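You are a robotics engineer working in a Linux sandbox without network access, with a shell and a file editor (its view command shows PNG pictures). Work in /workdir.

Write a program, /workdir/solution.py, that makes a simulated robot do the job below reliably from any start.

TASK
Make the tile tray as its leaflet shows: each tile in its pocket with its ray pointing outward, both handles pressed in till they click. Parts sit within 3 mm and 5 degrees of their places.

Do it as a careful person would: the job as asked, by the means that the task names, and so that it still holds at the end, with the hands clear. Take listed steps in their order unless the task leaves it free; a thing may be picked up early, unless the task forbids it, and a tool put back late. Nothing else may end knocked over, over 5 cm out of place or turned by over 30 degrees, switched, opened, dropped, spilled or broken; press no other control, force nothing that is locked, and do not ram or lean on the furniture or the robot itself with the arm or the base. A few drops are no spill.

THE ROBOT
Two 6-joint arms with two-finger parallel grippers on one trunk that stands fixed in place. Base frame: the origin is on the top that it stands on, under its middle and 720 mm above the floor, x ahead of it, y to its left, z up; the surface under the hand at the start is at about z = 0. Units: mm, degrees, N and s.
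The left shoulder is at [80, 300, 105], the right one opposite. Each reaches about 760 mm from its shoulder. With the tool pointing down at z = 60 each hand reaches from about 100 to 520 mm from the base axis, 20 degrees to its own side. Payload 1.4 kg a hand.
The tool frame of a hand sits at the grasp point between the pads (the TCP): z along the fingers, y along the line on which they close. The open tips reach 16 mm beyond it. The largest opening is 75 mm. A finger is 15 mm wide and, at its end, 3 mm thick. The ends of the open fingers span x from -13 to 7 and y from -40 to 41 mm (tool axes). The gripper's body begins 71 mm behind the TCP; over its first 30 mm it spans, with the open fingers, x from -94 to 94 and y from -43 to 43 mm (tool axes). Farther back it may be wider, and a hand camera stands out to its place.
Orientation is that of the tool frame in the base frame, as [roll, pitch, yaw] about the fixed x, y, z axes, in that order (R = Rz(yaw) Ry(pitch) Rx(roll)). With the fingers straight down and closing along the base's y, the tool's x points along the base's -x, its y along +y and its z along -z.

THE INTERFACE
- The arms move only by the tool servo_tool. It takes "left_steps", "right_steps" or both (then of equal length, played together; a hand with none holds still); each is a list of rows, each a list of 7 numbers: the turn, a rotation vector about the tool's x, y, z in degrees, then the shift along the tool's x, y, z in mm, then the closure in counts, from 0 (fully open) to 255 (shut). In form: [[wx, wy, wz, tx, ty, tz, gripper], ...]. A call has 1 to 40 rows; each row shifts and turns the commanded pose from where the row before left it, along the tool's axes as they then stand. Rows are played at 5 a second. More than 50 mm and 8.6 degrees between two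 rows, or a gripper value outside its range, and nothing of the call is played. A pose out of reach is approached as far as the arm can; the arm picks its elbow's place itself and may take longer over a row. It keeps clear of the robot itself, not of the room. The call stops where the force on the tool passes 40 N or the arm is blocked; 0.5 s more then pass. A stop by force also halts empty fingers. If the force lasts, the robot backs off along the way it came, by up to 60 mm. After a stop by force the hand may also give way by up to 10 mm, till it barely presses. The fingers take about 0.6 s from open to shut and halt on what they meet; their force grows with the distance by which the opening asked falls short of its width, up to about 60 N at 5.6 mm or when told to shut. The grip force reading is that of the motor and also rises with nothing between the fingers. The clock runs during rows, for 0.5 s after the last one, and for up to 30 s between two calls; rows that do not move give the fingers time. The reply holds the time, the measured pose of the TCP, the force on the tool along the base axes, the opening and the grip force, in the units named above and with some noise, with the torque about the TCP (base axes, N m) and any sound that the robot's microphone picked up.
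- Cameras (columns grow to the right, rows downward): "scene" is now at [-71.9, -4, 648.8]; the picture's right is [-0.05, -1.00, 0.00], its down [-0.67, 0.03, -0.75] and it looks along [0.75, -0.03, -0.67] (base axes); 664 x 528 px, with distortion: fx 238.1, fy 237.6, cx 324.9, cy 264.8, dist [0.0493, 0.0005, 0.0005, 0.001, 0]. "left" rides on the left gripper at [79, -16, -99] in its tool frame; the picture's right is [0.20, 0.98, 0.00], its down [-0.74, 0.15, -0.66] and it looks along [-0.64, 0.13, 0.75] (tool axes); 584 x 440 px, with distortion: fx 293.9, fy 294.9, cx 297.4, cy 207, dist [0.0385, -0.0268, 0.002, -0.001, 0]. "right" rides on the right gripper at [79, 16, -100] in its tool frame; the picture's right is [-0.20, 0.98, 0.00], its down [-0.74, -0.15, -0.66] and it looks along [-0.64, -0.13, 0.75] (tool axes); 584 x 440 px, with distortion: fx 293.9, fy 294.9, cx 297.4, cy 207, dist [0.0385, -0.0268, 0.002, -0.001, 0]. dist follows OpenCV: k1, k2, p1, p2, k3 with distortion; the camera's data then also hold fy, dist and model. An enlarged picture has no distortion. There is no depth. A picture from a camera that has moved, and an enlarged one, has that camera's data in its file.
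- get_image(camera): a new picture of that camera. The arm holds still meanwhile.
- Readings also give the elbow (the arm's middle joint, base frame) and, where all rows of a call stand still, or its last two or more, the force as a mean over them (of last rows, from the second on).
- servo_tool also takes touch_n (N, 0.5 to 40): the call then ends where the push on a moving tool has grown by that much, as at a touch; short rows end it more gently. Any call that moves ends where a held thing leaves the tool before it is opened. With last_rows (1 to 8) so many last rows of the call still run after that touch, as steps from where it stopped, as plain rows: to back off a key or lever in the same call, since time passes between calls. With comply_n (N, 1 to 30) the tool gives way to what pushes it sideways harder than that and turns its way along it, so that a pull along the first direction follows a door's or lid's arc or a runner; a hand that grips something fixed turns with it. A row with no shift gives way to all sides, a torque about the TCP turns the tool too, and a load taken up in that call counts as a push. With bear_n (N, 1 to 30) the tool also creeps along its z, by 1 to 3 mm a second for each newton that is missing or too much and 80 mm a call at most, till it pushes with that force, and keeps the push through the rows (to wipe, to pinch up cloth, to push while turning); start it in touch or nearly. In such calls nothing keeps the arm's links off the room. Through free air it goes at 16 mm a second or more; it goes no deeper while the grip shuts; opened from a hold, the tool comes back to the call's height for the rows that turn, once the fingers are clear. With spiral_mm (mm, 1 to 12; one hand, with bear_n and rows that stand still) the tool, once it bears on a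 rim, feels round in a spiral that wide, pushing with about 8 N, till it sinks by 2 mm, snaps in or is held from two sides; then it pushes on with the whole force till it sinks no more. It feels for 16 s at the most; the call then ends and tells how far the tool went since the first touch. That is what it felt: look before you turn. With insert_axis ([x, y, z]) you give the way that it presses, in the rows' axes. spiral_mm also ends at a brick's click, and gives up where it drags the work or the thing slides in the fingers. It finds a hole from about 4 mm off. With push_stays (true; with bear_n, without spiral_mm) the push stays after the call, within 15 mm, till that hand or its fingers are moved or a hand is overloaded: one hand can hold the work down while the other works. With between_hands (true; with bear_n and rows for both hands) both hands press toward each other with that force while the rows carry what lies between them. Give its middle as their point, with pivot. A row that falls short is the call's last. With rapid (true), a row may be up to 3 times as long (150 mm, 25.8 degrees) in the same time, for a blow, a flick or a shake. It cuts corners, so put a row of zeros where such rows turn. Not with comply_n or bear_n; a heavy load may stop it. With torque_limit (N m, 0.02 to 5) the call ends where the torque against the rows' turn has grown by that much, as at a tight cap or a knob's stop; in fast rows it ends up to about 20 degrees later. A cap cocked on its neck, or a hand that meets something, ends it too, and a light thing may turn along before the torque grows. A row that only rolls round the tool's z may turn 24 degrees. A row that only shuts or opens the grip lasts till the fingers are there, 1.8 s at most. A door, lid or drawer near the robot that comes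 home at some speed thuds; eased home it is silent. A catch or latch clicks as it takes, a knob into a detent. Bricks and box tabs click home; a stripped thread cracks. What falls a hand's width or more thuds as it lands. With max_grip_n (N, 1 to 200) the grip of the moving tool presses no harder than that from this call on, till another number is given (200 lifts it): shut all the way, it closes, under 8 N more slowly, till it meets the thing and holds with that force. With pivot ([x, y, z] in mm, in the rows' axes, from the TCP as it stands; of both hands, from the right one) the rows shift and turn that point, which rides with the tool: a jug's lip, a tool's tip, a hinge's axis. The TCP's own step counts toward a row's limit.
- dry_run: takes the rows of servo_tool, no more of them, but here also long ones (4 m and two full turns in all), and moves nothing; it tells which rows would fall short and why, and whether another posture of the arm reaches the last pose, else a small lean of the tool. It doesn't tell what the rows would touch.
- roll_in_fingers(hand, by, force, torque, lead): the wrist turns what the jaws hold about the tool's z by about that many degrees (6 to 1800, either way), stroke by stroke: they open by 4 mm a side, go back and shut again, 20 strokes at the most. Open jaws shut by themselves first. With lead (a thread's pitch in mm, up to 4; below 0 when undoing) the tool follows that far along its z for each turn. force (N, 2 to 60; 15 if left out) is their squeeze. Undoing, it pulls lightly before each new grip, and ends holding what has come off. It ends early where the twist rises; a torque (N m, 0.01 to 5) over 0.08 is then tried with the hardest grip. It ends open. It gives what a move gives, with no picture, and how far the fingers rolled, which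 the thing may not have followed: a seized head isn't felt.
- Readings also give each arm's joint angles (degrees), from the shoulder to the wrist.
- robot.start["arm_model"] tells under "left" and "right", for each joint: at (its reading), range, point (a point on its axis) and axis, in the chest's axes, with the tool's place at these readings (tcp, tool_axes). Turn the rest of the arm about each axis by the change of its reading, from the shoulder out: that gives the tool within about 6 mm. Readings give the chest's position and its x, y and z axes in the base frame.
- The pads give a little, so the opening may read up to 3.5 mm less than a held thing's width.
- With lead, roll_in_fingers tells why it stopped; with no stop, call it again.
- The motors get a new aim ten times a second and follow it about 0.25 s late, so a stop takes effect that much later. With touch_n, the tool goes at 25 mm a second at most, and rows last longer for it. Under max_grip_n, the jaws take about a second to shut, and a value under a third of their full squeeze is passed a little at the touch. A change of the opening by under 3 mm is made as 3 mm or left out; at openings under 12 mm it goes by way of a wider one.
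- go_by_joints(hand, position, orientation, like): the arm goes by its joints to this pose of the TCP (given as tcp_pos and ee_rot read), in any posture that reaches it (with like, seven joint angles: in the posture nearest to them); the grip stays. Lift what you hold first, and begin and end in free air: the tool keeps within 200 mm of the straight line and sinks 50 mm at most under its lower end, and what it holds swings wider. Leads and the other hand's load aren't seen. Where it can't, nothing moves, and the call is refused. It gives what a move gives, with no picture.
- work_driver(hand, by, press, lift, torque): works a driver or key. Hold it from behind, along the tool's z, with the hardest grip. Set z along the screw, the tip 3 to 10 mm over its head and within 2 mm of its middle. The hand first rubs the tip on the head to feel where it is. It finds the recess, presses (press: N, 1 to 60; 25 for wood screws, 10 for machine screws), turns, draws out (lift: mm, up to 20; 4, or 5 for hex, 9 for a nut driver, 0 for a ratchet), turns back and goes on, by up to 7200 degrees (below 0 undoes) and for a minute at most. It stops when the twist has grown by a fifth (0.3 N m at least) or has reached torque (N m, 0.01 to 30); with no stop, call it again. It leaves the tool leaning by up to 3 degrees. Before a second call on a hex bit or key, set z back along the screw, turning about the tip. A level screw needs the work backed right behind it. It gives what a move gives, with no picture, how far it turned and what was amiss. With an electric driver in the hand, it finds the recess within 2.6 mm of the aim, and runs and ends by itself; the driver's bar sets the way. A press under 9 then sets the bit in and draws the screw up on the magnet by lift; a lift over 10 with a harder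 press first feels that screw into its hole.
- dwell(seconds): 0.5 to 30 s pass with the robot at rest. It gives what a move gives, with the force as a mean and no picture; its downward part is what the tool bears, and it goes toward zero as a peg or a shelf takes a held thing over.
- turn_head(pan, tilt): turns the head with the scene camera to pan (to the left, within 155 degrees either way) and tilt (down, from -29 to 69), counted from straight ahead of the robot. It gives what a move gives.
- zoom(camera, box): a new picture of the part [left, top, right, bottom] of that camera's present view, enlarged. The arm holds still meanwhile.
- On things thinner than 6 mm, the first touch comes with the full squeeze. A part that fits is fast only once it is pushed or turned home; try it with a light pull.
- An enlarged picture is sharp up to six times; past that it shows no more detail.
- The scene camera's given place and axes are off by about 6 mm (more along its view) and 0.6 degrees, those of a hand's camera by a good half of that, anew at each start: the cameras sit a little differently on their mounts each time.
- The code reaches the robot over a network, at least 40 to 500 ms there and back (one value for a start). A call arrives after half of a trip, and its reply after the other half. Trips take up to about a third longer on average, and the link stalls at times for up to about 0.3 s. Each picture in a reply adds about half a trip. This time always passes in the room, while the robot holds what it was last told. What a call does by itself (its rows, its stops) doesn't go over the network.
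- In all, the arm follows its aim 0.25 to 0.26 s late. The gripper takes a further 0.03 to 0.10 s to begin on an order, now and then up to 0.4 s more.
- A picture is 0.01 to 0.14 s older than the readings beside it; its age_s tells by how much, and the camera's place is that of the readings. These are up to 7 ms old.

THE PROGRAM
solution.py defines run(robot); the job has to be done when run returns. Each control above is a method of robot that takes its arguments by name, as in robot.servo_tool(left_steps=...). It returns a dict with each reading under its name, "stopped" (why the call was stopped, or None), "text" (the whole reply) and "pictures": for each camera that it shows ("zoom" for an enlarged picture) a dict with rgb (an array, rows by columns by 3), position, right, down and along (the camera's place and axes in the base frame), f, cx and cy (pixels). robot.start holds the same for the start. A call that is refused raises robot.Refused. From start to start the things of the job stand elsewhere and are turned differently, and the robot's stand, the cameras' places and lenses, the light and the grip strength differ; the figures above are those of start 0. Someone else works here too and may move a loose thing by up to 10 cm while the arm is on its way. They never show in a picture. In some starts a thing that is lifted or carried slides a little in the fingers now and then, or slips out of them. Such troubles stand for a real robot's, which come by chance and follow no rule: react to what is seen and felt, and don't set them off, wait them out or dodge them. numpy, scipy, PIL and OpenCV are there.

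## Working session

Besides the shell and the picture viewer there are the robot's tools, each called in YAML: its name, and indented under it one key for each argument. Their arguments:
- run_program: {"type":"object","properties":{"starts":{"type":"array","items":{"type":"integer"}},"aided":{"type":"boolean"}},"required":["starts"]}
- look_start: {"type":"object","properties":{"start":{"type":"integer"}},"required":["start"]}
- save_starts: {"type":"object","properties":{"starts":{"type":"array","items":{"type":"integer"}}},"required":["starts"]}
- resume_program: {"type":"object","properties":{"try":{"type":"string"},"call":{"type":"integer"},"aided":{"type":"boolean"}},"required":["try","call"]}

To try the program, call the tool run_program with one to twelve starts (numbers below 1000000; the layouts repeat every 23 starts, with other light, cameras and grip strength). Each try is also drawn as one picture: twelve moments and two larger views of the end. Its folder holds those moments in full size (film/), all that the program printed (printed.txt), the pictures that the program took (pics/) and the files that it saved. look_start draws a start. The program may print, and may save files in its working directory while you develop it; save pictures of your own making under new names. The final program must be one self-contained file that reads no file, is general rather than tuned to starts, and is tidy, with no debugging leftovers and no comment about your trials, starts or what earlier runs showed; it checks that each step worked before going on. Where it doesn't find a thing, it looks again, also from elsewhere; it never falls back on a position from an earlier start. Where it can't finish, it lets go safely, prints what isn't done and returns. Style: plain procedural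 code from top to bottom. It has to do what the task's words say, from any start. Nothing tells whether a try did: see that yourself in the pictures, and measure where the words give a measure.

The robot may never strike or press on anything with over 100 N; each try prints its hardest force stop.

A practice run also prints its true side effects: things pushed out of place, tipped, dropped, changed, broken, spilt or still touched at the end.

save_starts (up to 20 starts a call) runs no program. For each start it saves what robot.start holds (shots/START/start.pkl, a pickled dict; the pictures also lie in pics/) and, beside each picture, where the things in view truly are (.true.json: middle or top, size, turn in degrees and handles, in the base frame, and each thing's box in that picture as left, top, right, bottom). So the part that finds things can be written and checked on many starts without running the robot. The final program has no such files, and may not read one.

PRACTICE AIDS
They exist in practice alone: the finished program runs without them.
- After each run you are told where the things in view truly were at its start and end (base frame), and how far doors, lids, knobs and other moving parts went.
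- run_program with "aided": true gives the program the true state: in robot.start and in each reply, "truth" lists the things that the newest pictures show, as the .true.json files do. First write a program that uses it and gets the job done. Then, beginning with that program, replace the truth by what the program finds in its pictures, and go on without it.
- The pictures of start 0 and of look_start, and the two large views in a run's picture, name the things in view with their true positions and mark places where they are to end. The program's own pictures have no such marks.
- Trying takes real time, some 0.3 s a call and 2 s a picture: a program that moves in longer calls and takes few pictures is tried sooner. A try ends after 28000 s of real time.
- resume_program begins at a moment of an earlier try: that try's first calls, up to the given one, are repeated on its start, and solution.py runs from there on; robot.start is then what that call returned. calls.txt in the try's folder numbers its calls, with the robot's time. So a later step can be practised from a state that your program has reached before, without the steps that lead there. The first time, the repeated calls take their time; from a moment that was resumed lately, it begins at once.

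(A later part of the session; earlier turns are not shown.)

```bash
cd /workdir/dev; cat p5_survey.py p6_move.py p7_find.py
```

```text
room = {}
parts = {}
placed = set()
HANDLES = ('first handle', 'second handle')
HEAD_TURNS = ((12, 54), (42, 47), (-28, 52))


def part_boxes(name, pose):
    if name in POCKETS:
        return [(pose @ shift(z=-5), (24, 24, 5))]
    return [(pose, BAR)] + [(pose @ shift(x, 0, -21), (5, 5, 15)) for x in (-POST_X, POST_X)]


def loose_boxes(skip=(), grow=0.0):
    return [(at, np.add(half, (grow, grow, 0))) for name, pose in parts.items() if name not in skip
            for at, half in part_boxes(name, pose)]


def work_board():
    return room['tray'] @ shift(45, 98, -19), (155, 225, 5)


def obstacles(skip=()):
    """Boxes, as (pose, half size), for all that a hand could meet."""
    tray = room['tray']
    boxes = [(shift(z=-50), (2000, 2000, 50)), work_board(), (tray @ shift(z=-7), (91, 114, 7)),
             (tray @ shift(z=-9), (100, 123, 5)), (room['leaflet'] @ turn(y=20) @ shift(10, 0, 140), (10, 215, 145))]
    boxes += [(tray @ shift(160, y, -8.5), (11.5, 47.5, 5.5)) for y in (83, -57)]
    if 'parts board' in room:
        boxes.append((room['parts board'] @ shift(z=-5), (150, 150, 5)))
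    return boxes + loose_boxes(skip)


def map_room(views):
    """Find the tray, the parts board and the leaflet. The tray, being level, also corrects the head camera's pose."""
    frame = [(0, 0, 103, 126, -1), (0, 0, 91, 114, 1), (0, 0, 78, 78, -0.5)]
    guess, _ = find_shape(views, 'is dark', TRAY_TOP, frame, range(-30, 31, 5))
    view = min(views, key=lambda view: norm(project(view, guess[:3, 3]) - view['c']))
    seen, share = fit_tray(view, guess, lost=True)
    if share < 0.5:
        raise RuntimeError('the tray was not found')
    room['tray'] = shift(*guess[:2, 3], TRAY_TOP) @ turn(z=rotvec(seen)[2])
    room['head fix'] = inv(view['pose']) @ room['tray'] @ inv(seen) @ view['pose']
    for view in views:
        view['pose'] = view['pose'] @ room['head fix']
    board, score = find_shape(views, 'is wood', 10, [(0, 0, 170, 170, -1), (0, 0, 150, 150, 1), (0, 0, 130, 130, 0.2)],
                              range(-44, 46, 2), work_board())
    if score > 0.3:
        room['parts board'] = board
    room['leaflet'], _ = find_shape(views, 'is white', 0, [(0, 0, 24, 240, -1), (12, 0, 12, 210, 1)], range(-30, 31, 2))


def on_table(point):
    """Whether a point seen on the table is in front of the leaflet's picture and within the arms' range."""
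    x, y, _ = apply(inv(room['leaflet']), point)
    return (x < 0 or abs(y) > 290) and 100 < point[0] < 680 and abs(point[1]) < 760


def find_parts(views, known=()):
    """The tiles, by name, and the handles that views show apart from the known boxes, each as (quality, pose)."""
    tiles, handles = {}, []
    for view in views:
        boxes = list(known)
        yellow = (features(view, 'is yellow') > 0.5) & (cover(view, map(corners, boxes)) + view['hidden'] == 0)
        for point in filter(on_table, spots(view, yellow, 120, 2600)):
            if not blocked(view, point[None] - (0, 0, 25), boxes)[0]:
                found = [tile for tile in (find_tile(view, kind, point, 18, (6, 6, 5, 8, 8, 10)) for kind in range(3)) if tile]
                if found:
                    name, pose, quality = max(found, key=lambda tile: tile[2])
                    boxes.append((pose @ shift(z=-5), (25, 25, 6)))
                    tiles[name] = max(tiles.get(name, (0, None)), (quality, pose), key=lambda tile: tile[0])
        guesses = [pose for pose in handle_guesses(view, np.zeros(2), 1000, boxes) if on_table(pose[:3, 3])]
        handles += find_handles([view], guesses[:30], boxes)
    return tiles, distinct(handles)


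def part_points(name):
    """Points on a part's surface, in its own frame."""
    if name in POCKETS:
        return np.array([(x, y, z) for x in (-23, -12, 0, 12, 23) for y in (-23, -12, 0, 12, 23) for z in (0, -10)
                         if 23 in (abs(x), abs(y))], float)
    around = np.array([(np.cos(a), np.sin(a)) for a in np.arange(8) * np.pi / 4])
    return np.vstack([np.c_[np.full(8, x), 6 * around] for x in np.linspace(-46, 46, 9)]
                     + [np.c_[x + r * around[:, 0], r * around[:, 1], np.full(8, z)]
                        for x in (-POST_X, POST_X) for z, r in ((-16, 4.5), (-27, 5.4), (-36, 1.5))])


def clearance(points, boxes, upright=1.0):
    """The least distance of points from boxes, below zero inside. Upright distance counts so many times."""
    frames, halves = inv(np.array([pose for pose, _ in boxes])), np.array([half for _, half in boxes])
    beyond = abs(points @ frames[:, :3, :3].transpose(0, 2, 1) + frames[:, None, :3, 3]) - halves[:, None]
    beyond *= 1 + (upright - 1) * frames[:, None, :3, 2] ** 2
    return (norm(np.maximum(beyond, 0), axis=2) + np.minimum(beyond.max(2), 0)).min()


def swept_points(hand):
    """Points of a hand and of what it holds, in the tool's frame."""
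    points = hand_points(max(finger_gap(hand), arms[hand]['opening']))
    if arms[hand]['holds']:
        name, in_hand = arms[hand]['holds']
        points = np.vstack([points, apply(in_hand, part_points(name))])
    return points


def held_boxes(hand, grow=0.0):
    if not arms[hand]['holds']:
        return []
    name, in_hand = arms[hand]['holds']
    return [(at, np.add(half, grow)) for at, half in part_boxes(name, tool(hand) @ in_hand)]


def hand_boxes(hand, T):
    """Boxes around a hand at a pose and around its fingers."""
    rings = finger_rings(finger_gap(hand))
    slices = [rings[side, i:i + 2].reshape(-1, 3) for side in (0, 1) for i in range(4)]
    fingers = [(shift(*(points.max(0) + points.min(0)) / 2), np.ptp(points, axis=0) / 2 + 1) for points in slices]
    return [(T @ at, half) for at, half in (*BODY, *fingers)]


def in_the_way(hand):
    """Boxes for all that a hand must keep clear of, the other hand included."""
    return obstacles() + hand_boxes(other(hand), tool(other(hand))) + held_boxes(other(hand))


def lifted(hand, q, z):
    """Joint angles with the tool raised to a height, and drawn in where it would get out of reach."""
    T = pose_at(hand, q)
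    rise, inward = max(z - T[2, 3], 0), shoulder(hand)[:2] - T[:2, 3]
    poses = [shift(*inward / norm(inward) * rise * share, rise) @ T for share in (0, 0.5, 1)]
    return joints_for(hand, next((pose for pose in poses if margin(hand, pose) > 1), T))


def travel(hand, T):
    """Take a hand to a pose by the lowest way that is clear."""
    start, end = arms[hand]['goal'], joints_for(hand, T)
    held = arms[hand]['holds']
    points, boxes = swept_points(hand), in_the_way(hand)
    enough = min(14, *(clearance(apply(pose_at(hand, q), points), boxes) - 1 for q in (start, end)))
    ways = []
    for z in (0, 75, 95, 120, 150):
        stops = [start, lifted(hand, start, z), lifted(hand, end, z), end]
        legs = [(a, b) for a, b in zip(stops, stops[1:]) if abs(a - b).max() > 0.01]
        path = [q for a, b in legs for q in leg(hand, a, b, 28 if held else 38)] or [end]
        probes = [q for a, b in legs for q in leg(hand, a, b, 14)] or [end]
        ways.append((min(clearance(apply(pose_at(hand, q), points), boxes) for q in probes), path))
        if ways[-1][0] >= enough:
            break
    if not play(hand, max(ways, key=lambda way: way[0])[1]):
        glide(hand, pose_at(hand, lifted(hand, joints(hand), tool(hand)[2, 3] + 30)))
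        return False
    return True


def resting(hand, out, swing):
    """A pose with the tool pointing down, so far out from the shoulder."""
    return shift(*shoulder(hand)[:2], 130) @ turn(z=swing) @ shift(out) @ turn(y=180)


def swing_to(hand, *poses):
    stops = [arms[hand]['goal'], *(joints_for(hand, T) for T in poses)]
    play(hand, [q for a, b in zip(stops, stops[1:]) for q in leg(hand, a, b, 38)])


def park(hand):
    """Swing an arm, drawn in, out of the head camera's view."""
    swing = {'left': 115, 'right': -85}[hand]
    if not arms[hand].get('parked'):
        drawn_in = resting(hand, 210, arms[hand]['goal'][0])
        if 'tray' in room:
            travel(hand, drawn_in)
        swing_to(hand, drawn_in, resting(hand, 210, swing), resting(hand, 340 if hand == 'left' else 210, swing))
        arms[hand]['parked'] = True


def stand_by(hand):
    """Bring an arm in front of its shoulder, clear of the other arm's work."""
    if arms[hand].pop('parked', False):
        swing_to(hand, resting(hand, 210, arms[hand]['goal'][0]), resting(hand, 210, 0))
    elif tool(hand)[1, 3] * SIDES[hand] < 280 or tool(hand)[2, 3] < 70:
        travel(hand, resting(hand, 240, 5 * SIDES[hand]))


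def other(hand):
    return 'left' if hand == 'right' else 'right'


def use(hand):
    """Give one arm the room in the middle."""
    if not arms[other(hand)].get('parked'):
        stand_by(other(hand))
    if arms[hand].get('parked'):
        stand_by(hand)


def vantage(hand, point, roll, distance, least_tilt=0):
    """A clear pose in which the tool points at a point from about a distance, as upright as the arm allows, or None."""
    swing = np.degrees(np.arctan2(*(point - shoulder(hand))[1::-1]))
    points, boxes = swept_points(hand), in_the_way(hand)
    options = [(abs(tilt) + farther / 2 + abs(less) / 2, tilt, distance + farther, roll * (1 - less / 100))
               for tilt in range(-20, 61, 10) if tilt >= least_tilt or not least_tilt
               for farther in (0, 20, 50, 90, 140, 200) for less in (0, 30, 60)]
    for _, tilt, far, rolled in sorted(options):
        T = shift(*point) @ turn(z=swing) @ turn(y=-tilt) @ turn(z=rolled) @ turn(y=180) @ shift(z=-far)
        if margin(hand, T) > 5 and clearance(apply(T, points), boxes) > 22:
            return T


def head_views():
    """Enlarged views of the whole table, taken with both arms out of the way."""
    robot, views = link['robot'], []
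    for hand in SIDES:
        park(hand)
    lens = robot.start['pictures']['scene']
    middle, half = np.array([lens['cx'], lens['cy']]), lens['f'] * np.array([0.36, 0.288])
    for pan, tilt in HEAD_TURNS:
        link['reply'] = robot.turn_head(pan=pan, tilt=tilt)
        box = [int(v) for v in (*(middle - half), *(middle + half))]
        views.append(make_view(robot.zoom(camera='scene', box=box)['pictures']['zoom']))
        views[-1]['pose'] = views[-1]['pose'] @ room.get('head fix', np.eye(4))
    return views


def find_mount(hand, views):
    """Where a hand's camera sits, from enlarged views of the fingertips against different backgrounds."""
    view = dict(views[0], pose=np.mean([view['camera'] for view in views], 0), hidden=0 * views[0]['hidden'])
    pairs = [(dict(view, rgb=one['rgb'], pose=one['camera']), [features(one, 'black')]) for one in views]
    images, model = [np.mean([images[0] for _, images in pairs], 0)], finger_outline(views[0]['gap'])
    sight = -view['pose'][:3, 3] / norm(view['pose'][:3, 3])
    guesses = [slide(view, images, model, shift(*sight * depth), 9) for depth in (-8, -4, 0, 4, 8)]
    fingers, share = max((fit(pairs, model, guess, (2, 1.5, 1, 1, 0.6, 0.6), (4, 4, 4, 0.05, 0.05, 0.05)) for guess in guesses),
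                         key=lambda found: found[1])
    arms[hand]['mount'] = arms[hand]['seat'] = shift(*-fingers[:3, 3])
    return share > 0.5


def learn_errors(hand, sightings):
    """Fit an arm's joint offsets, the shift of its foot and its camera's turn to (joint readings, true camera pose)."""
    arm = arms[hand]

    def misfit(error):
        arm.update(error=error, mount=turn(*error[9:]) @ arm['seat'])
        gaps = [gap_to(pose_at(hand, view['joints']) @ arm['mount'] @ view['camera'] @ inv(true) @ room['tray'], room['tray'])
                for view, true in sightings]
        return np.r_[np.ravel(np.divide(gaps, (0.5, 0.5, 0.7, 0.2, 0.2, 0.15))), error / np.repeat((2, 8, 0.4), (6, 3, 3))]

    misfit(least_squares(misfit, arm['error'], loss='soft_l1', diff_step=None, max_nfev=20).x)


CALIBRATION = {'left': ((0, 0, 0, 110, 0), (40, -50, 70, 75, 0), (-30, 60, -70, 75, 0), (50, 60, 0, 70, 25),
                        (-20, -60, -85, 70, 0), (0, 20, 85, 90, 20)),
               'right': ((0, 0, 0, 150, 30), (20, -30, 55, 130, 30), (-20, -30, -55, 130, 30), (-30, -50, 0, 90, 20))}


def calibrate(hand):
    """Learn an arm's errors from views of its own fingertips and of the tray."""
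    use(hand)
    tips, views, sightings = [], [], []
    for extra in (0, 40):
        for x, y, roll, distance, tilt in CALIBRATION[hand]:
            pose = vantage(hand, apply(room['tray'], (x, y, 0)), roll, distance + extra, tilt)
            if pose is not None and travel(hand, pose):
                views.append(look(hand, room['tray'][:3, 3], 140))
                if len(tips) < 4 or extra:
                    tips.append(look(hand, apply(tool(hand), (2, 0, 10)), 45))
        mounted = find_mount(hand, tips)
        for view in views:
            seen, share = fit_tray(place_view(view), room['tray'], loose_boxes(grow=6), lost=True)
            if share > 0.55:
                sightings.append((view, room['tray'] @ inv(seen) @ view['pose']))
                learn_errors(hand, sightings)
        views = []
        if mounted and len(sightings) >= len(CALIBRATION[hand]) - 1:
            return
    if not sightings:
        raise RuntimeError(f'the {hand} hand did not find the tray')


def symmetries(name):
    """The turns that leave a part looking the same."""
    return [turn(z=angle) for angle in range(0, 360, 180 if name in HANDLES else 360 if kind_of(name) else 90)]


def turned_like(name, pose, like):
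    return min((pose @ same for same in symmetries(name)), key=lambda pose: norm(gap_to(pose, like)[3:]))


def over_tray(pose):
    return (abs(apply(inv(room['tray']), pose[:3, 3])[:2]) < (91, 114)).all()


def grounded(name, pose):
    """A part's pose set down on what lies under it, which takes out small errors in height."""
    points, boxes = apply(pose, part_points(name)), obstacles([name])
    touch = next((dz for dz in np.arange(8, -9, -0.5) if clearance(points + (0, 0, dz), boxes) < 0.2), 8)
    return pose if touch == 8 or over_tray(pose) else shift(z=touch) @ pose


def enter_parts(views, known=(), least=0.0):
    """Put the parts that views show on the map, if they match that well. Returns their names."""
    tiles, handles = find_parts(views, known)
    found = {name: pose for name, (quality, pose) in tiles.items() if quality > least}
    held = [arm['holds'][0] for arm in arms.values() if arm['holds']]
    for quality, pose in handles:
        free = [name for name in HANDLES if name not in found and name not in held]
        if free and quality > least:
            apart = {name: norm(posts_middle(pose) - posts_middle(parts[name])) for name in free if name in parts}
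            found[min(free, key=lambda name: apart.get(name, 30) + 1000 * (name in placed and apart[name] > 30))] = pose
    for name, pose in found.items():
        if name not in held and not (name in placed and norm(pose[:2, 3] - parts[name][:2, 3]) < 20):
            placed.discard(name)
            parts[name] = grounded(name, pose)
    return list(found)


def survey():
    """Map the parts anew with the head camera."""
    views = head_views()
    if 'tray' not in room:
        map_room(views)
    for name in set(parts) - placed:
        del parts[name]
    enter_parts(views)


def glance(hand, point, radius=130):
    """Bring the map up to date around a point. Returns the names of the parts seen there."""
    known = held_boxes(hand, 3) + loose_boxes(set(parts) - placed, 2)
    return enter_parts([look(hand, point, radius)], known, 1.4)


def look_from_above(point, distance, roll=0):
    """Point the nearer hand, wide open, at a place. Returns which hand it is, or None if it cannot get there."""
    hand = 'left' if point[1] > -30 else 'right'
    use(hand)
    arms[hand]['opening'] = WIDEST
    pose = vantage(hand, point, roll, distance)
    return hand if pose is not None and travel(hand, pose) else None


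def search(name, near=None):
    """Look for a part: around a point, then with the head, then all over the table with the hands."""
    parts.pop(name, None)
    placed.discard(name)
    if near is not None:
        hand = look_from_above(near, 150)
        if hand and name in glance(hand, near, 400):
            return
    survey()
    for y in (560, 380, 200, 20, -160, -340, -480):
        for x in (240, 440):
            if name not in parts:
                hand = look_from_above(np.array([x, y, 10.0]), 130)
                if hand:
                    glance(hand, np.array([x, y, 10.0]), 400)


def see_tile(view, name, guess):
    """The pose of a tile that a view shows near a guess, or None. One that seems about level is taken as level."""
    found = find_tile(view, kind_of(name), guess[:3, 3], 20, boxes=loose_boxes([name]))
    if found and found[0] == name:
        if tilt_of(found[1]) < 5 and not over_tray(guess):
            level = shift(*found[1][:3, 3]) @ turn(z=yaw_of(found[1])) @ ray_turn(name)
            found = fit_tile([view], kind_of(name), level, (3, 3, 3, 0.3, 0.3, 3), (), (1.5, 1, 0.7, 0.5)) or found
        return turned_like(name, found[1], guess)


def see_handle(view, name, guess):
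    """The pose of a handle that a view shows near a guess, or None."""
    boxes = loose_boxes([name])
    images = [features(view, 'colour'), features(view, 'brass')]
    guesses = [guess, slide(view, images, HANDLE, guess, 12, boxes), *handle_guesses(view, guess[:3, 3], 25, boxes)[:6]]
    for _, pose in find_handles([view], guesses, boxes):
        if norm(posts_middle(pose) - posts_middle(guess)) < 35:
            return turned_like(name, pose, guess)


def examine(hand, name):
    """Put a part on the map from a close view. Returns its pose as seen, or None."""
    if name in POCKETS:
        seen = see_tile(look(hand, parts[name][:3, 3], 55), name, parts[name])
    else:
        seen = see_handle(look(hand, apply(parts[name], (0, 0, -12)), 70), name, parts[name])
    if seen is not None:
        parts[name] = grounded(name, seen)
    return seen


def inspect(name, roll):
    """Look closely at a part and its neighbours. Returns whether it is still there."""
    hand = look_from_above(parts[name][:3, 3], 60, roll)
    if hand:
        glance(hand, parts[name][:3, 3])
    return bool(hand) and examine(hand, name) is not None
```

```bash
cd /workdir/dev; cat p8_grasp.py p9_work.py
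```

```text
def tip_grasps(frame, depth, alongs, tilts, cost=0.0):
    """Grasps, as (cost, tool pose), from above a frame: closing along its y, tilted about that line and set off along
    its x, with the fingertips reaching so deep below it."""
    grasps = []
    for along in alongs:
        for tilt in tilts:
            T = shift(along) @ turn(y=180 - tilt) @ shift(-1.5, 0, -16)
            grasps.append((cost + (tilt / 12) ** 2 + abs(along - alongs[0]) / 8,
                           frame @ shift(z=-depth - apply(T, finger_rings(0))[..., 2].min()) @ T))
    return sorted(grasps, key=lambda grasp: grasp[0])


def tile_grasps(alongs, tilts):
    return [grasp for k in range(4) for grasp in tip_grasps(turn(z=90 * k), 6.5, alongs, tilts)]


STEEP, ANY_TILT = (0, 10, -10, 20, -20), (0, 10, -10, 20, -20, 30, -30, 40, 50)
TO_POCKET = tile_grasps((0, 8, -8), STEEP)
TILE_ASIDE = tile_grasps((0, 8, -8, 15, -15), ANY_TILT)
TO_HAND_OVER = tip_grasps(turn(x=90), 3.5, (15,), (0, 10, -10))
TO_HOLES = tip_grasps(np.eye(4), 5.5, (-8, 0, -18), STEEP)
HANDLE_ASIDE = [grasp for side in (0, 180) for grasp in
                tip_grasps(turn(x=90) @ turn(z=side), 3.5, (0, -12, 12), ANY_TILT)
                + [g for x in (-POST_X, POST_X) for g in
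                   tip_grasps(shift(x, 0, -19) @ turn(x=90) @ turn(z=90 + side), 3, (-2,), ANY_TILT, 4)]]
HANDLE_OVER = tip_grasps(turn(x=180), 3.5, (0,), ANY_TILT, 1) + tip_grasps(np.eye(4), 4, (0, -15, 15), ANY_TILT, 1)
HAND_OVER = shift(340, -30, 100) @ turn(-48, -20, 0)
TAKE_OVER = tip_grasps(np.eye(4), 5.5, (-20,), (0,))[0][1]
failures = []


def homes(name):
    """The poses in the tray's frame at which a part may end; a handle goes to the free side."""
    if name in POCKETS:
        return [shift(*np.multiply(POCKETS[name], PITCH), TILE_PROUD)]
    sides = [shift(0, y, 27) for y in (98, -98)]
    taken = [parts[handle][:3, 3] for handle in placed & set(HANDLES) - {name}]
    return [side for side in sides if all(norm((room['tray'] @ side)[:3, 3] - point) > 60 for point in taken)]


def above(T, height):
    """A tool pose raised by so much, square to the line on which the fingers close."""
    up = np.array([0, 0, 1.0]) - T[2, 1] * T[:3, 1]
    return shift(*up / norm(up) * height) @ T


def reach_cost(hand, T):
    least = min(margin(hand, T), margin(hand, above(T, 30)) + 3)
    return max(16 - least, 0) ** 2 / 50 if least > 4 else np.inf


def take_cost(name, T):
    """How tight it is for the open hand at a pose, and the best opening."""
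    openings = (70, 60, 54) if name in POCKETS else (40, 28, 20)
    boxes = obstacles([name])
    wide = apply(above(T, 30), hand_points(WIDEST))
    clear = [clearance(np.vstack([apply(T, hand_points(opening)), wide]), boxes, 2.5) for opening in openings]
    return min((max(6 - room_left, 0) ** 2 / 3 + 1.5 * k ** 2 if room_left > -4 else np.inf, opening)
               for k, (room_left, opening) in enumerate(zip(clear, openings)))


def leave_cost(hand, name, T):
    """What it costs to bring a hand with a part to a pose; a finger between two tiles counts extra."""
    cost = reach_cost(hand, T)
    if cost < np.inf:
        points, boxes = hand_points(50 if name in POCKETS else 20), obstacles([name])
        if clearance(apply(T, points[points[:, 2] < 0]), boxes) < 5:
            return np.inf
        cost += 2 * (clearance(apply(T, [(1.5, y, 13) for y in (-31, 31)]), loose_boxes([name]) or boxes[:1]) < 1)
    return cost


def cheapest(hand, name, pose, grasps, goals, limit):
    """The best plan under a cost limit for one hand to take a part from a pose to one of the goals (cost, pose)."""
    best = None
    for start in (pose @ same for same in symmetries(name)):
        for cost, grasp in grasps:
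            T = start @ grasp
            if cost >= limit or T[2, 2] > -0.5 or abs(T[2, 1]) > 0.72:
                continue
            cost += reach_cost(hand, T) + sum(5 for was in failures if (abs(gap_to(was, T)) < (25, 25, 25, 35, 35, 35)).all())
            tight, opening = take_cost(name, T) if cost < limit else (np.inf, 0)
            for extra, goal in goals:
                if cost + tight + extra < limit:
                    total = cost + tight + extra + leave_cost(hand, name, goal @ grasp)
                    if total < limit:
                        best, limit = dict(cost=total, hand=hand, start=start, grasp=grasp, opening=opening, goal=goal), total
    return best


def direct_plan(name, pose, limit):
    """The best plan under a cost limit that gets a part from a pose to the tray without setting it down."""
    goals = [(0, room['tray'] @ home) for home in homes(name)]
    plan = cheapest('left', name, pose, TO_POCKET if name in POCKETS else TO_HOLES, goals, limit)
    if plan or name in POCKETS:
        return plan and dict(plan, purpose='fit')
    plan = cheapest('right', name, pose, TO_HAND_OVER, [(0, HAND_OVER)], limit)
    return plan and dict(plan, purpose='hand over')


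def free_spot(name):
    """A free place on the table that both hands reach."""
    radius, boxes = 52 if name in POCKETS else 72, obstacles([name])[1:]
    spots_ = [np.array([x, y, 0.0]) for x in range(220, 400, 15) for y in range(-135, 136, 15)]
    return min(spots_, key=lambda spot: 5 * max(radius - clearance(spot[None] + (0, 0, 5), boxes), 0)
               + max(norm(spot - shoulder(hand)) for hand in SIDES))


def aside_goals(name, spot):
    """Poses, with their costs, in which to leave a part at a spot so that it can go to the tray from there."""
    lying = shift(z=10) if name in POCKETS else shift(0, 12, 6) @ turn(x=-90)
    goals = []
    for yaw in range(0, 360, 20):
        pose = shift(*spot) @ turn(z=yaw) @ lying
        onward = direct_plan(name, pose, 4)
        goals.append((onward['cost'] if onward else 12, pose))
    return sorted(goals, key=lambda goal: goal[0])


def tipping(goals):
    """Leaning poses from which a handle that is let go falls over into lying ones."""
    return [(cost, shift(z=lift) @ goal @ turn(x=roll)) for cost, goal in goals for lift, roll in ((9, -40), (22, 40))]


def make_plan(name):
    """How to move a part on: straight to the tray if that goes well, else by way of a free spot. None if no hand gets at it."""
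    best = direct_plan(name, parts[name], 40)
    if best is None or best['cost'] > 7:
        goals = aside_goals(name, free_spot(name))
        ways = [(TILE_ASIDE, goals)] if name in POCKETS else [(HANDLE_ASIDE, goals), (HANDLE_OVER, tipping(goals))]
        for hand in SIDES:
            for grasps, goals in ways:
                plan = cheapest(hand, name, parts[name], grasps, goals, best['cost'] - 6 if best else 60)
                best = dict(plan, purpose='set aside', cost=plan['cost'] + 6) if plan else best
    return best


def holding(hand):
    """Whether the fingers stand as wide as the part that they should hold."""
    low, high = (42, 50) if arms[hand]['holds'][0] in POCKETS else (4, 14.5)
    return low < finger_gap(hand) < high


def grip(hand, name, pose, grasp):
    """Shut the fingers on a part at a pose; the pads square it up to the grasp. Returns whether they hold it."""
    off = gap_to(inv(grasp), inv(tool(hand)) @ pose)
    arms[hand]['holds'] = name, nudge(inv(grasp), off * (1, 0, 1, 0, 1, 0))
    set_grip(hand, 0)
    return holding(hand)


def let_go(hand, opening):
    """Open the fingers and draw them away upwards."""
    name, in_hand = arms[hand]['holds']
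    parts[name], arms[hand]['holds'] = tool(hand) @ in_hand, None
    set_grip(hand, opening)
    glide(hand, above(tool(hand), 12), pace=4, learn=0)
    glide(hand, above(tool(hand), 30))


def move_in(hand, T):
    """Take the open fingers the last way to a grasp. Returns whether nothing held them back."""
    for _ in range(3):
        if not glide(hand, T, pace=4):
            return False
        short = apply(inv(tool(hand)), T[:3, 3])[2]
        if short < 1.3:
            break
    return short < 4


def pick(name, plan):
    """Take a part up as planned, after a last look at it. Returns whether the hand holds it."""
    hand, planned = plan['hand'], plan['start'] @ plan['grasp']
    use(hand)
    parts[name], arms[hand]['opening'] = plan['start'], WIDEST
    if not (travel(hand, above(planned, 45)) and glide(hand, above(planned, 30))):
        return False
    seen = examine(hand, name)
    if seen is None:
        return False
    T, tight = seen @ plan['grasp'], take_cost(name, parts[name] @ plan['grasp'])[0]
    if (abs(gap_to(planned, T)) > 14).any() or margin(hand, T) < 1 or tight > plan['cost'] + 6:
        return False
    plan['goal'] = shift(z=seen[2, 3] - parts[name][2, 3]) @ plan['goal']
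    arms[hand]['opening'] = plan['opening']
    settle(hand, above(T, 12), 1.5 if tight < 1 else 0.7)
    if not move_in(hand, T):
        failures.append(T)
        glide(hand, above(T, 45))
        return False
    if not grip(hand, name, seen, plan['grasp']):
        failures.append(T)
        let_go(hand, plan['opening'])
        return False
    del parts[name]
    return glide(hand, above(T, 20), above(T, 45)) and holding(hand)


def set_aside(hand, goal):
    """Put the held part down at a pose, or beside it if that place is no longer free."""
    name, in_hand = arms[hand]['holds']
    if not travel(hand, above(goal @ inv(in_hand), 45)):
        return
    spot = free_spot(name)
    glance(hand, spot)
    T = shift(*free_spot(name) - spot) @ goal @ inv(in_hand)
    if holding(hand) and travel(hand, above(T, 14)) and glide(hand, shift(z=-1) @ T, pace=4, learn=0):
        let_go(hand, 62 if name in POCKETS else 28)
        parts[name] = grounded(name, parts[name])


def unload(hand):
    """Leave a hand empty. What it still holds is put down at a free spot; what has slipped out is noted below it."""
    for _ in range(3):
        if arms[hand]['holds'] and holding(hand):
            name, in_hand = arms[hand]['holds']
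            use(hand)
            goals = [*aside_goals(name, free_spot(name))]
            goals += tipping(goals) if name in HANDLES else []
            set_aside(hand, min(goals, key=lambda goal: goal[0] + leave_cost(hand, name, goal[1] @ inv(in_hand)))[1])
    if arms[hand]['holds']:
        name, in_hand = arms[hand]['holds']
        parts[name], arms[hand]['holds'] = tool(hand) @ in_hand, None
        parts[name][2, 3] = 18
        set_grip(hand, WIDEST)


def see_tray(hand, point, radius):
    """A view around a point and the tray's pose in it, which is None if it does not show."""
    view = look(hand, point, radius)
    boxes = loose_boxes(grow=2.5) + held_boxes('left', 2.5) + hand_boxes(other(hand), tool(other(hand)))
    seen, share = fit_tray(view, room['tray'], boxes)
    if share < 0.65:
        seen, share = fit_tray(view, room['tray'], boxes, lost=True)
    return view, seen if share > 0.5 else None


def line_up(home, measure, height):
    """Bring the part in the left hand exactly above its home, by so much. Returns the tool's pose for the home, or None."""
    for tolerance in (0, 0.6, 0.7, 0.8, 1.0, 1.2):
        tray = measure() if holding('left') else None
        if tray is None:
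            return None
        T = tray @ home @ inv(arms['left']['holds'][1])
        off = gap_to(shift(z=height) @ tray @ home, tool('left') @ arms['left']['holds'][1])
        if norm(off[:2]) < tolerance and norm(off[3:]) < 1.4 * tolerance and abs(off[2]) < 2:
            return T
        if margin('left', T) < 1 or not settle('left', shift(z=height) @ T, 0.55):
            return None


def carry_over(home, height):
    return travel('left', shift(z=height) @ room['tray'] @ home @ inv(arms['left']['holds'][1]))


def measure_tile():
    """Find out how the tile sits in the left hand. Returns the tray's pose as that hand sees it, or None."""
    name, in_hand = arms['left']['holds']
    view = look('left', apply(tool('left'), in_hand[:3, 3]), 45)
    view['pose'] = inv(tool('left')) @ view['pose']
    found = fit_tile([view], kind_of(name), in_hand @ ray_turn(name), (4, 1, 4, 0.7, 6, 1))
    if found and found[0] == name:
        arms['left']['holds'] = name, found[1]
        return see_tray('left', room['tray'][:3, 3], 150)[1]


def tile_in_place(name):
    """Whether the left hand, from where it is, sees a tile lying in its pocket."""
    home = homes(name)[0]
    view, tray = see_tray('left', (room['tray'] @ home)[:3, 3], 110)
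    seen = None if tray is None else see_tile(look('left', (tray @ home)[:3, 3], 45), name, tray @ home)
    if seen is None:
        return False
    off = gap_to(tray @ home, seen)
    parts[name] = room['tray'] @ inv(tray) @ seen
    return norm(off[:2]) < 2.4 and abs(off[2]) < 1.5 and norm(off[3:5]) < 3 and abs(off[5]) < 3.5


def lay_tile(name):
    """Lay the tile that the left hand holds into its pocket, a little off the square outer walls. Returns whether it is in."""
    home = shift(*np.multiply(POCKETS[name], -0.6)) @ homes(name)[0]
    T = line_up(home, measure_tile, 8) if carry_over(home, 24) else None
    if T is None or not glide('left', shift(z=1) @ T, pace=4, learn=0):
        return False
    let_go('left', 50.5)
    return tile_in_place(name)


def best_handle(views, guess, reach, spread, boxes):
    """The pose and quality of a held handle in views, starting from a guess and from where each view would shift it."""
    guesses = [guess] + [slide(view, [features(view, 'colour'), features(view, 'brass')], HANDLE, guess, reach, boxes) for view in views]
    fits = [fit_handle(views, guess, (5, 4, 3, 2), spread, boxes)[0] for guess in guesses]
    return max((fit_handle(views, pose, (2, 1.5, 1, 0.7, 0.5), spread, boxes) for pose in fits), key=lambda found: found[1])


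def refit_handle(hand, views):
    """Find out from views how the handle sits in a hand. Returns whether they show it."""
    name, in_hand = arms[hand]['holds']
    views = [dict(view, pose=inv(tool(hand)) @ view['pose']) for view in views]
    seen, quality = best_handle(views, in_hand, 12, (5, 0.8, 5, 1, 6, 1), hand_boxes(hand, np.eye(4)))
    if quality > 1.1:
        arms[hand]['holds'] = name, seen
    return quality > 1.1


def offer_handle():
    """Hold out the handle in the right hand. Returns its pose as the left hand sees it from two sides, or None."""
    if not (travel('right', HAND_OVER @ inv(arms['right']['holds'][1])) and holding('right')):
        return None
    refit_handle('right', [look('right', posts_middle(HAND_OVER), 65)])
    in_hand = arms['right']['holds'][1]
    pose, views, arms['left']['opening'] = tool('right') @ in_hand, [], WIDEST
    stand_by('left')
    for aside in (-45, 65):
        if not travel('left', pose @ shift(y=aside) @ TAKE_OVER @ shift(z=-95)):
            return None
        views.append(look('left', posts_middle(pose), 80))
    for reach in (21, 3):
        pose, quality = best_handle(views, pose, reach, (10, 10, 10, 3, 3, 3), hand_boxes('right', pose @ inv(in_hand)))
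    return pose if quality > 1.1 and holding('right') else None


def hand_over(name):
    """Pass a handle from the right hand to the left one. Returns whether the left one holds it."""
    pose = offer_handle()
    if pose is None:
        return False
    T = pose @ TAKE_OVER
    away, arms['left']['opening'] = -T[:3, 2], 34
    taken = (glide('left', shift(*away * 60) @ T, pace=20) and settle('left', shift(*away * 18) @ T, 1.5, away * 14)
             and move_in('left', T) and grip('left', name, pose, TAKE_OVER))
    giver = 'right' if taken else 'left'
    arms[giver]['holds'] = None
    set_grip(giver, 30)
    glide(giver, tool(giver) @ shift(z=-20), tool(giver) @ shift(z=-55), pace=8)
    return taken and holding('left')


def watch(point):
    """Turn the right hand's camera on a point from the side, from as high as it reaches. Returns whether it got there."""
    arms['right']['opening'] = WIDEST
    points, boxes = swept_points('right'), in_the_way('right')
    for _, far, slope in sorted((far / 12 - slope, far, slope) for far in range(380, 640, 20) for slope in range(14, 33, 3)):
        T = shift(*point) @ turn(z=82) @ turn(y=slope) @ shift(-far) @ turn(y=124) @ turn(x=-7) @ shift(-79, -16, 100)
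        if margin('right', T) > 8 and clearance(apply(T, points), boxes) > 22:
            return travel('right', T)
    return False


def measure_handle():
    """Find out how the handle sits in the left hand, with the right one watching from the side. Returns the tray's pose
    as the left hand sees it, or None."""
    pose = tool('left') @ arms['left']['holds'][1]
    close = look('left', posts_middle(pose), 60)
    _, tray = see_tray('left', room['tray'][:3, 3], 150)
    side, side_tray = see_tray('right', apply(pose, (0, 0, -30)), 85)
    if tray is not None and side_tray is not None:
        if refit_handle('left', [close, dict(side, pose=tray @ inv(side_tray) @ side['pose'])]):
            return tray


def press_handle(name):
    """Put the handle that the left hand holds into its holes and press it home. Returns whether it is in."""
    in_hand = arms['left']['holds'][1]
    home = min((home @ same for home in homes(name) for same in symmetries(name)),
               key=lambda home: leave_cost('left', name, room['tray'] @ home @ inv(in_hand)) - home[1, 3] / 200)
    stand_by('right')
    if not (carry_over(home, 26) and watch((room['tray'] @ home)[:3, 3])):
        return False
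    for _ in range(4):
        T = line_up(home, measure_handle, 11)
        if T is None:
            return False
        link['heard'] = ''
        if glide('left', shift(z=1) @ T, pace=4, learn=0) and tool('left')[2, 3] < T[2, 3] + 5 and press(T):
            let_go('left', 34)
            return True
        if not glide('left', shift(z=18) @ T, pace=5, learn=0):
            return False
    return False


def press(T):
    """Push the left hand ever harder down on a pose, then ease off. Returns whether it clicked."""
    for depth in range(4, 60, 4):
        if clicked() or link['reply']['left_wrist_force'][2] > 33 or not glide('left', shift(z=-depth) @ T, pace=4, learn=0):
            break
    glide('left', tool('left'), pace=6, learn=0)
    return clicked()


def clicked():
    return 'snap' in link['heard'] or 'click' in link['heard']


def fit_part(name):
    """Get one part into its place, starting over as often as something goes amiss. Returns whether it is there."""
    failures.clear()
    for roll in (0, 0, 40, -40, 20, -20, 70, -70, 0, 40):
        if name not in parts or not inspect(name, roll):
            search(name, parts[name][:3, 3] if name in parts else None)
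            continue
        plan = make_plan(name)
        if plan and pick(name, plan):
            if plan['purpose'] == 'set aside':
                set_aside(plan['hand'], plan['goal'])
            elif lay_tile(name) if name in POCKETS else (plan['hand'] == 'left' or hand_over(name)) and press_handle(name):
                placed.add(name)
                return True
        for hand in SIDES:
            unload(hand)
    return False


def run(robot):
    connect(robot)
    survey()
    for hand in SIDES:
        calibrate(hand)
    for name in (*sorted(POCKETS, key=kind_of), *HANDLES):
        if not fit_part(name):
            print('not done:', name)
```

```bash
cd /workdir/dev; cat build.sh dbg.py dbg2.py x3.py x4.py lg.py mont.py
```

```text
#!/bin/bash
# build.sh [extra files...]  -> solution.py
cd /workdir/dev
cat p1_geo.py p2_see.py p3_parts.py p4_arm.py p5_survey.py p6_move.py $(ls p7_*.py p8_*.py p9_*.py 2>/dev/null) "$@" > /workdir/solution.py
python3 -m py_compile /workdir/solution.py && wc -l /workdir/solution.py


# ---------------------------------------------------------------- dev only
import pickle, time, traceback, copy
np.set_printoptions(precision=1, suppress=True, linewidth=200)
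LOG, TRUTH, CLOCK = [], {}, [0.0, 0]


def note_truth(reply):
    things = reply.get('truth') or []
    if isinstance(things, dict):
        things = things.get('things', [])
    for t in things:
        if 'handle' in t['name']:
            old = [h for h in TRUTH.get('handles', []) if h.get('call') == CLOCK[1] or norm(np.subtract(h['centre'], t['centre'])) > 25]
            TRUTH['handles'] = (old + [dict(t, call=CLOCK[1])])[-4:]
        else:
            TRUTH[t['name']] = dict(t, call=CLOCK[1])


class Spy:
    def __init__(self, robot):
        self.robot, self.start, self.Refused = robot, robot.start, robot.Refused
        note_truth(robot.start)

    def __getattr__(self, name):
        def call(**kw):
            reply = getattr(self.robot, name)(**kw)
            CLOCK[1] += 1
            CLOCK[0] = reply.get('time', CLOCK[0])
            note_truth(reply)
            LOG.append(dict(n=CLOCK[1], call=name, kw=kw, reply={k: v for k, v in reply.items() if k != 'pictures'}))
            if reply.get('stopped'):
                dbg('STOPPED', reply['stopped'])
            text = reply.get('text', '')
            for line in text.splitlines():
                if name != 'dry_run' and any(w in line.lower() for w in ('heard', 'out of reach')):
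                    dbg('TEXT', line[:200])
            return reply
        return call


def dbg(*a):
    print(f'[{CLOCK[1]} {CLOCK[0]:.0f}s]', *a)


def vs_truth(name, pose):
    """estimate - truth: dx dy dz dyaw dtilt"""
    if name in POCKETS:
        t = TRUTH.get(name + ' tile')
        if not t:
            return None
        return np.r_[apply(pose, (0, 0, -5)) - t['centre'], (yaw_of(pose) - t['yaw'] - 90 + 180) % 360 - 180, tilt_of(pose) - t['tilt']]
    c = apply(pose, (0, 0, -15))
    t = min(TRUTH.get('handles', []), key=lambda t: norm(c - t['centre']) + 0.02 * (CLOCK[1] - t['call']), default=None)
    if t:
        return np.r_[c - t['centre'], (yaw_of(pose) - t['yaw'] - 90 + 90) % 180 - 90, tilt_of(pose) - t['tilt']]


def keep(view, **extra):
    v = {k: view[k] for k in ('pose', 'dist', 'f', 'c', 'hand', 'joints', 'gap', 'camera') if k in view}
    v['jpg'] = cv2.imencode('.jpg', view['rgb'].astype(np.uint8)[:, :, ::-1], [1, 97])[1]
    v['hid'] = cv2.imencode('.png', view['hidden'])[1]
    LOG.append(dict(n=CLOCK[1], view=v, truth=copy.deepcopy(TRUTH), state=state(), **extra))


def state():
    return copy.deepcopy(dict(arms=arms, room=room, parts=parts, placed=placed))


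def spy_on(name, after=None, before=None):
    inner = globals()[name]

    def outer(*a, **kw):
        if before:
            before(*a, **kw)
        result = inner(*a, **kw)
        if after:
            after(result, *a, **kw)
        return result
    globals()[name] = outer


spy_on('look', lambda view, *a, **kw: keep(view))
spy_on('head_views', lambda views: [keep(v) for v in views])
_run = run


def run(robot):
    t0 = time.process_time()
    try:
        _run(Spy(robot))
    except Exception:
        traceback.print_exc()
        print(traceback.format_exc()[-1200:])
    dbg('end; cpu', round(time.process_time() - t0))
    LOG.append(dict(n=CLOCK[1], state=state(), truth=TRUTH))
    pickle.dump(LOG, open('log.pkl', 'wb'))
    print(' ' * 3000)


def short(T):
    return f'{T[:3, 3]} yaw {yaw_of(T):.0f} tilt {tilt_of(T):.0f}'


OFFSET = np.zeros(5)


def rel(name, pose):
    v = vs_truth(name, pose)
    if v is None:
        return None
    v[:2] -= room['tray'][:2, 3] - TRUTH['tray frame']['centre'][:2]
    return v


def truth_home(name):
    t = TRUTH.get(name + ' tile')
    return np.subtract(t['centre'], np.r_[np.add(TRUTH['tray frame']['centre'][:2], np.multiply(POCKETS[name], PITCH)), 24.4]), (t['yaw'] + 270) % 360 - 180, t['tilt']


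spy_on('survey', lambda r: dbg('survey', len(parts), 'missing', [n for n in (*POCKETS, *HANDLES) if n not in parts]))
spy_on('calibrate', lambda r, hand: dbg('cal', hand, arms[hand]['error'], arms[hand]['seat'][:3, 3]))
spy_on('search', before=lambda name, near=None: dbg('SEARCH', name, near))
spy_on('examine', lambda r, hand, name: dbg('  examine', hand, name, None if r is None else rel(name, r)))
spy_on('make_plan', lambda p, name: dbg('plan', name, short(parts[name]), p and (p['hand'], p['purpose'], round(float(p['cost']), 1), p['opening'], p['grasp'][:3, 3], round(180 - tilt_of(p['start'] @ p['grasp'])))))
spy_on('pick', lambda r, name, plan: r or dbg('PICK FAILED', name, finger_gap(plan['hand'])))
spy_on('grip', lambda r, hand, name, pose, grasp: dbg('  grip', r, finger_gap(hand), gap_to(inv(grasp), inv(tool(hand)) @ pose)))
spy_on('line_up', lambda r, home, *a: dbg('  line_up', r is not None))
spy_on('let_go', before=lambda hand, opening: dbg('  let go; lag', gap_to(pose_at(hand, arms[hand]['goal']), tool(hand))))
spy_on('tile_in_place', lambda r, name: dbg('IN PLACE' if r else 'NOT IN PLACE', name, gap_to(room['tray'] @ homes(name)[0], parts[name]), 'truth', truth_home(name)))
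_held = {}
spy_on('measure_tile', lambda r: dbg('  measure', None if r is None else gap_to(room['tray'], r), 'slid', gap_to(_held['h'], arms['left']['holds'][1]),
                                     'off', None if r is None else gap_to(r @ homes(arms['left']['holds'][0])[0], tool('left') @ arms['left']['holds'][1]), 'true', truth_home(arms['left']['holds'][0])[0]),
       lambda: _held.update(h=arms['left']['holds'][1]))


def handle_truth():
    return [(t['centre'], t['yaw'], t['tilt']) for t in TRUTH['handles'] if CLOCK[1] - t['call'] < 3]


spy_on('measure_handle', lambda r: dbg('  measure', None if r is None else gap_to(room['tray'], r), 'slid', gap_to(_held['h'], arms['left']['holds'][1]),
                                       'at', None if r is None else gap_to(np.eye(4), inv(r) @ tool('left') @ arms['left']['holds'][1] @ shift(z=-15)), 'true', handle_truth()[-2:], TRUTH['tray frame']['centre']),
       lambda: _held.update(h=arms['left']['holds'][1]))
spy_on('hand_over', lambda r, name: dbg('  hand_over', r))
spy_on('unload', before=lambda hand: arms[hand]['holds'] and dbg('UNLOAD', hand, arms[hand]['holds'][0], finger_gap(hand)))
spy_on('move_in', lambda r, hand, T: r or dbg('  move_in failed', gap_to(T, tool(hand))))
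spy_on('press', lambda r, T: dbg('PRESS', r, gap_to(T, tool('left')), [e['reply'].get('left_wrist_force') for e in LOG if 'reply' in e][-2], handle_truth()))
spy_on('offer_handle', lambda r: dbg('  offer', None if r is None else gap_to(tool('right') @ arms['right']['holds'][1], r)))
_q = []
spy_on('best_handle', lambda r, views, guess, *a: dbg('    best_handle', len(views), round(float(r[1]), 2), gap_to(guess, r[0])))


def run(robot):
    connect(robot)
    survey()
    for hand in SIDES:
        calibrate(hand)
    for name in HANDLES:
        if not fit_part(name):
            print('not done:', name)


def probe(hand, name, pose, grasp):
    if hand == 'left' and arms['right']['holds']:
        out = []
        for d in np.r_[np.eye(3), -np.eye(3)]:
            text = link['robot'].dry_run(left_steps=[[0, 0, 0, *map(float, d * 5), 100]] * 14)['text']
            import re
            m = re.search(r'row (\d+)', text)
            out.append(int(m.group(1)) * 5 if m and 'every row' not in text else 99)
        dbg('MARGIN +xyz -xyz', out, (inv(read_pose('right')) @ read_pose('left'))[:3, 3], text[:100])


spy_on('grip', before=probe)
import time,pickle,sys,glob,json,copy
for f in sorted(glob.glob('/workdir/dev/p[0-9]_*.py')): exec(open(f).read())
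from mont import mont
np.set_printoptions(precision=2,suppress=True,linewidth=200)
def load(run): return pickle.load(open(f'/workdir/runs/{run}/log.pkl','rb'))
def unview(e):
    v=dict(e['view']);v['rgb']=cv2.imdecode(v.pop('jpg'),1)[:,:,::-1].astype(np.float32);v['hidden']=cv2.imdecode(v.pop('hid'),0);return v
def restore(L,e):
    st=copy.deepcopy(e['state'])
    for k,d in (('arms',arms),('room',room),('parts',parts),('placed',placed)):
        d.clear();d.update(st.get(k,{}))
    link['reply']=[x for x in L if 'reply' in x and x['n']<=e['n'] and 'left_tcp_pos' in x['reply']][-1]['reply']
def at(L,n):
    e=[x for x in L if 'view' in x and x['n']<=n][-1];restore(L,e);return unview(e)
def img(v): return np.clip(v['rgb'],0,255).astype(np.uint8)[:,:,::-1].copy()
def draw(v,model,pose,boxes=(),im=None,col=(0,255,0)):
    if im is None: im=img(v)
    p,uv,n,ch=silhouette(v,model,pose,boxes)
    for a in uv: cv2.circle(im,tuple((a*16).astype(int)),14,col,-1,cv2.LINE_AA,4)
    return im
def calls(L,a,b):
    for x in L:
        if 'reply' in x and a<=x['n']<=b:
            r=x['reply'];k=x['kw'];h='left' if 'left_steps' in k or k.get('camera')=='left' else 'right'
            print(x['n'],x['call'],h,len(k.get(h+'_steps',[])),r.get('time'),r.get(h+'_tcp_pos'),r.get(h+'_ee_rot'),r.get(h+'_wrist_force'),r.get(h+'_finger_gap'),r.get('stopped'),{a:b for a,b in k.items() if 'steps' not in a and a not in('camera','box')})
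#!/usr/bin/env python3
import sys,cv2,numpy as np,os
def mont(ims,cols,out='/workdir/pics/m.png',labels=None,scale=1):
    h=max(i.shape[0] for i in ims);w=max(i.shape[1] for i in ims)
    rows=(len(ims)+cols-1)//cols
    M=np.zeros((rows*h,cols*w,3),np.uint8)
    for k,i in enumerate(ims):
        y,x=k//cols*h,k%cols*w
        M[y:y+i.shape[0],x:x+i.shape[1]]=i
    if scale!=1:M=cv2.resize(M,None,fx=scale,fy=scale,interpolation=cv2.INTER_AREA)
    if labels:
        for k,l in enumerate(labels):
            y,x=int(k//cols*h*scale),int(k%cols*w*scale)
            cv2.putText(M,str(l),(x+3,y+14),0,.45,(0,0,0),3);cv2.putText(M,str(l),(x+3,y+14),0,.45,(0,255,255),1)
    cv2.imwrite(out,M)
if __name__=='__main__':
    cols=int(sys.argv[1]);scale=float(sys.argv[2]);fs=sys.argv[3:]
    mont([cv2.imread(f) for f in fs],cols,labels=[os.path.basename(f)[:-4] for f in fs],scale=scale)
```

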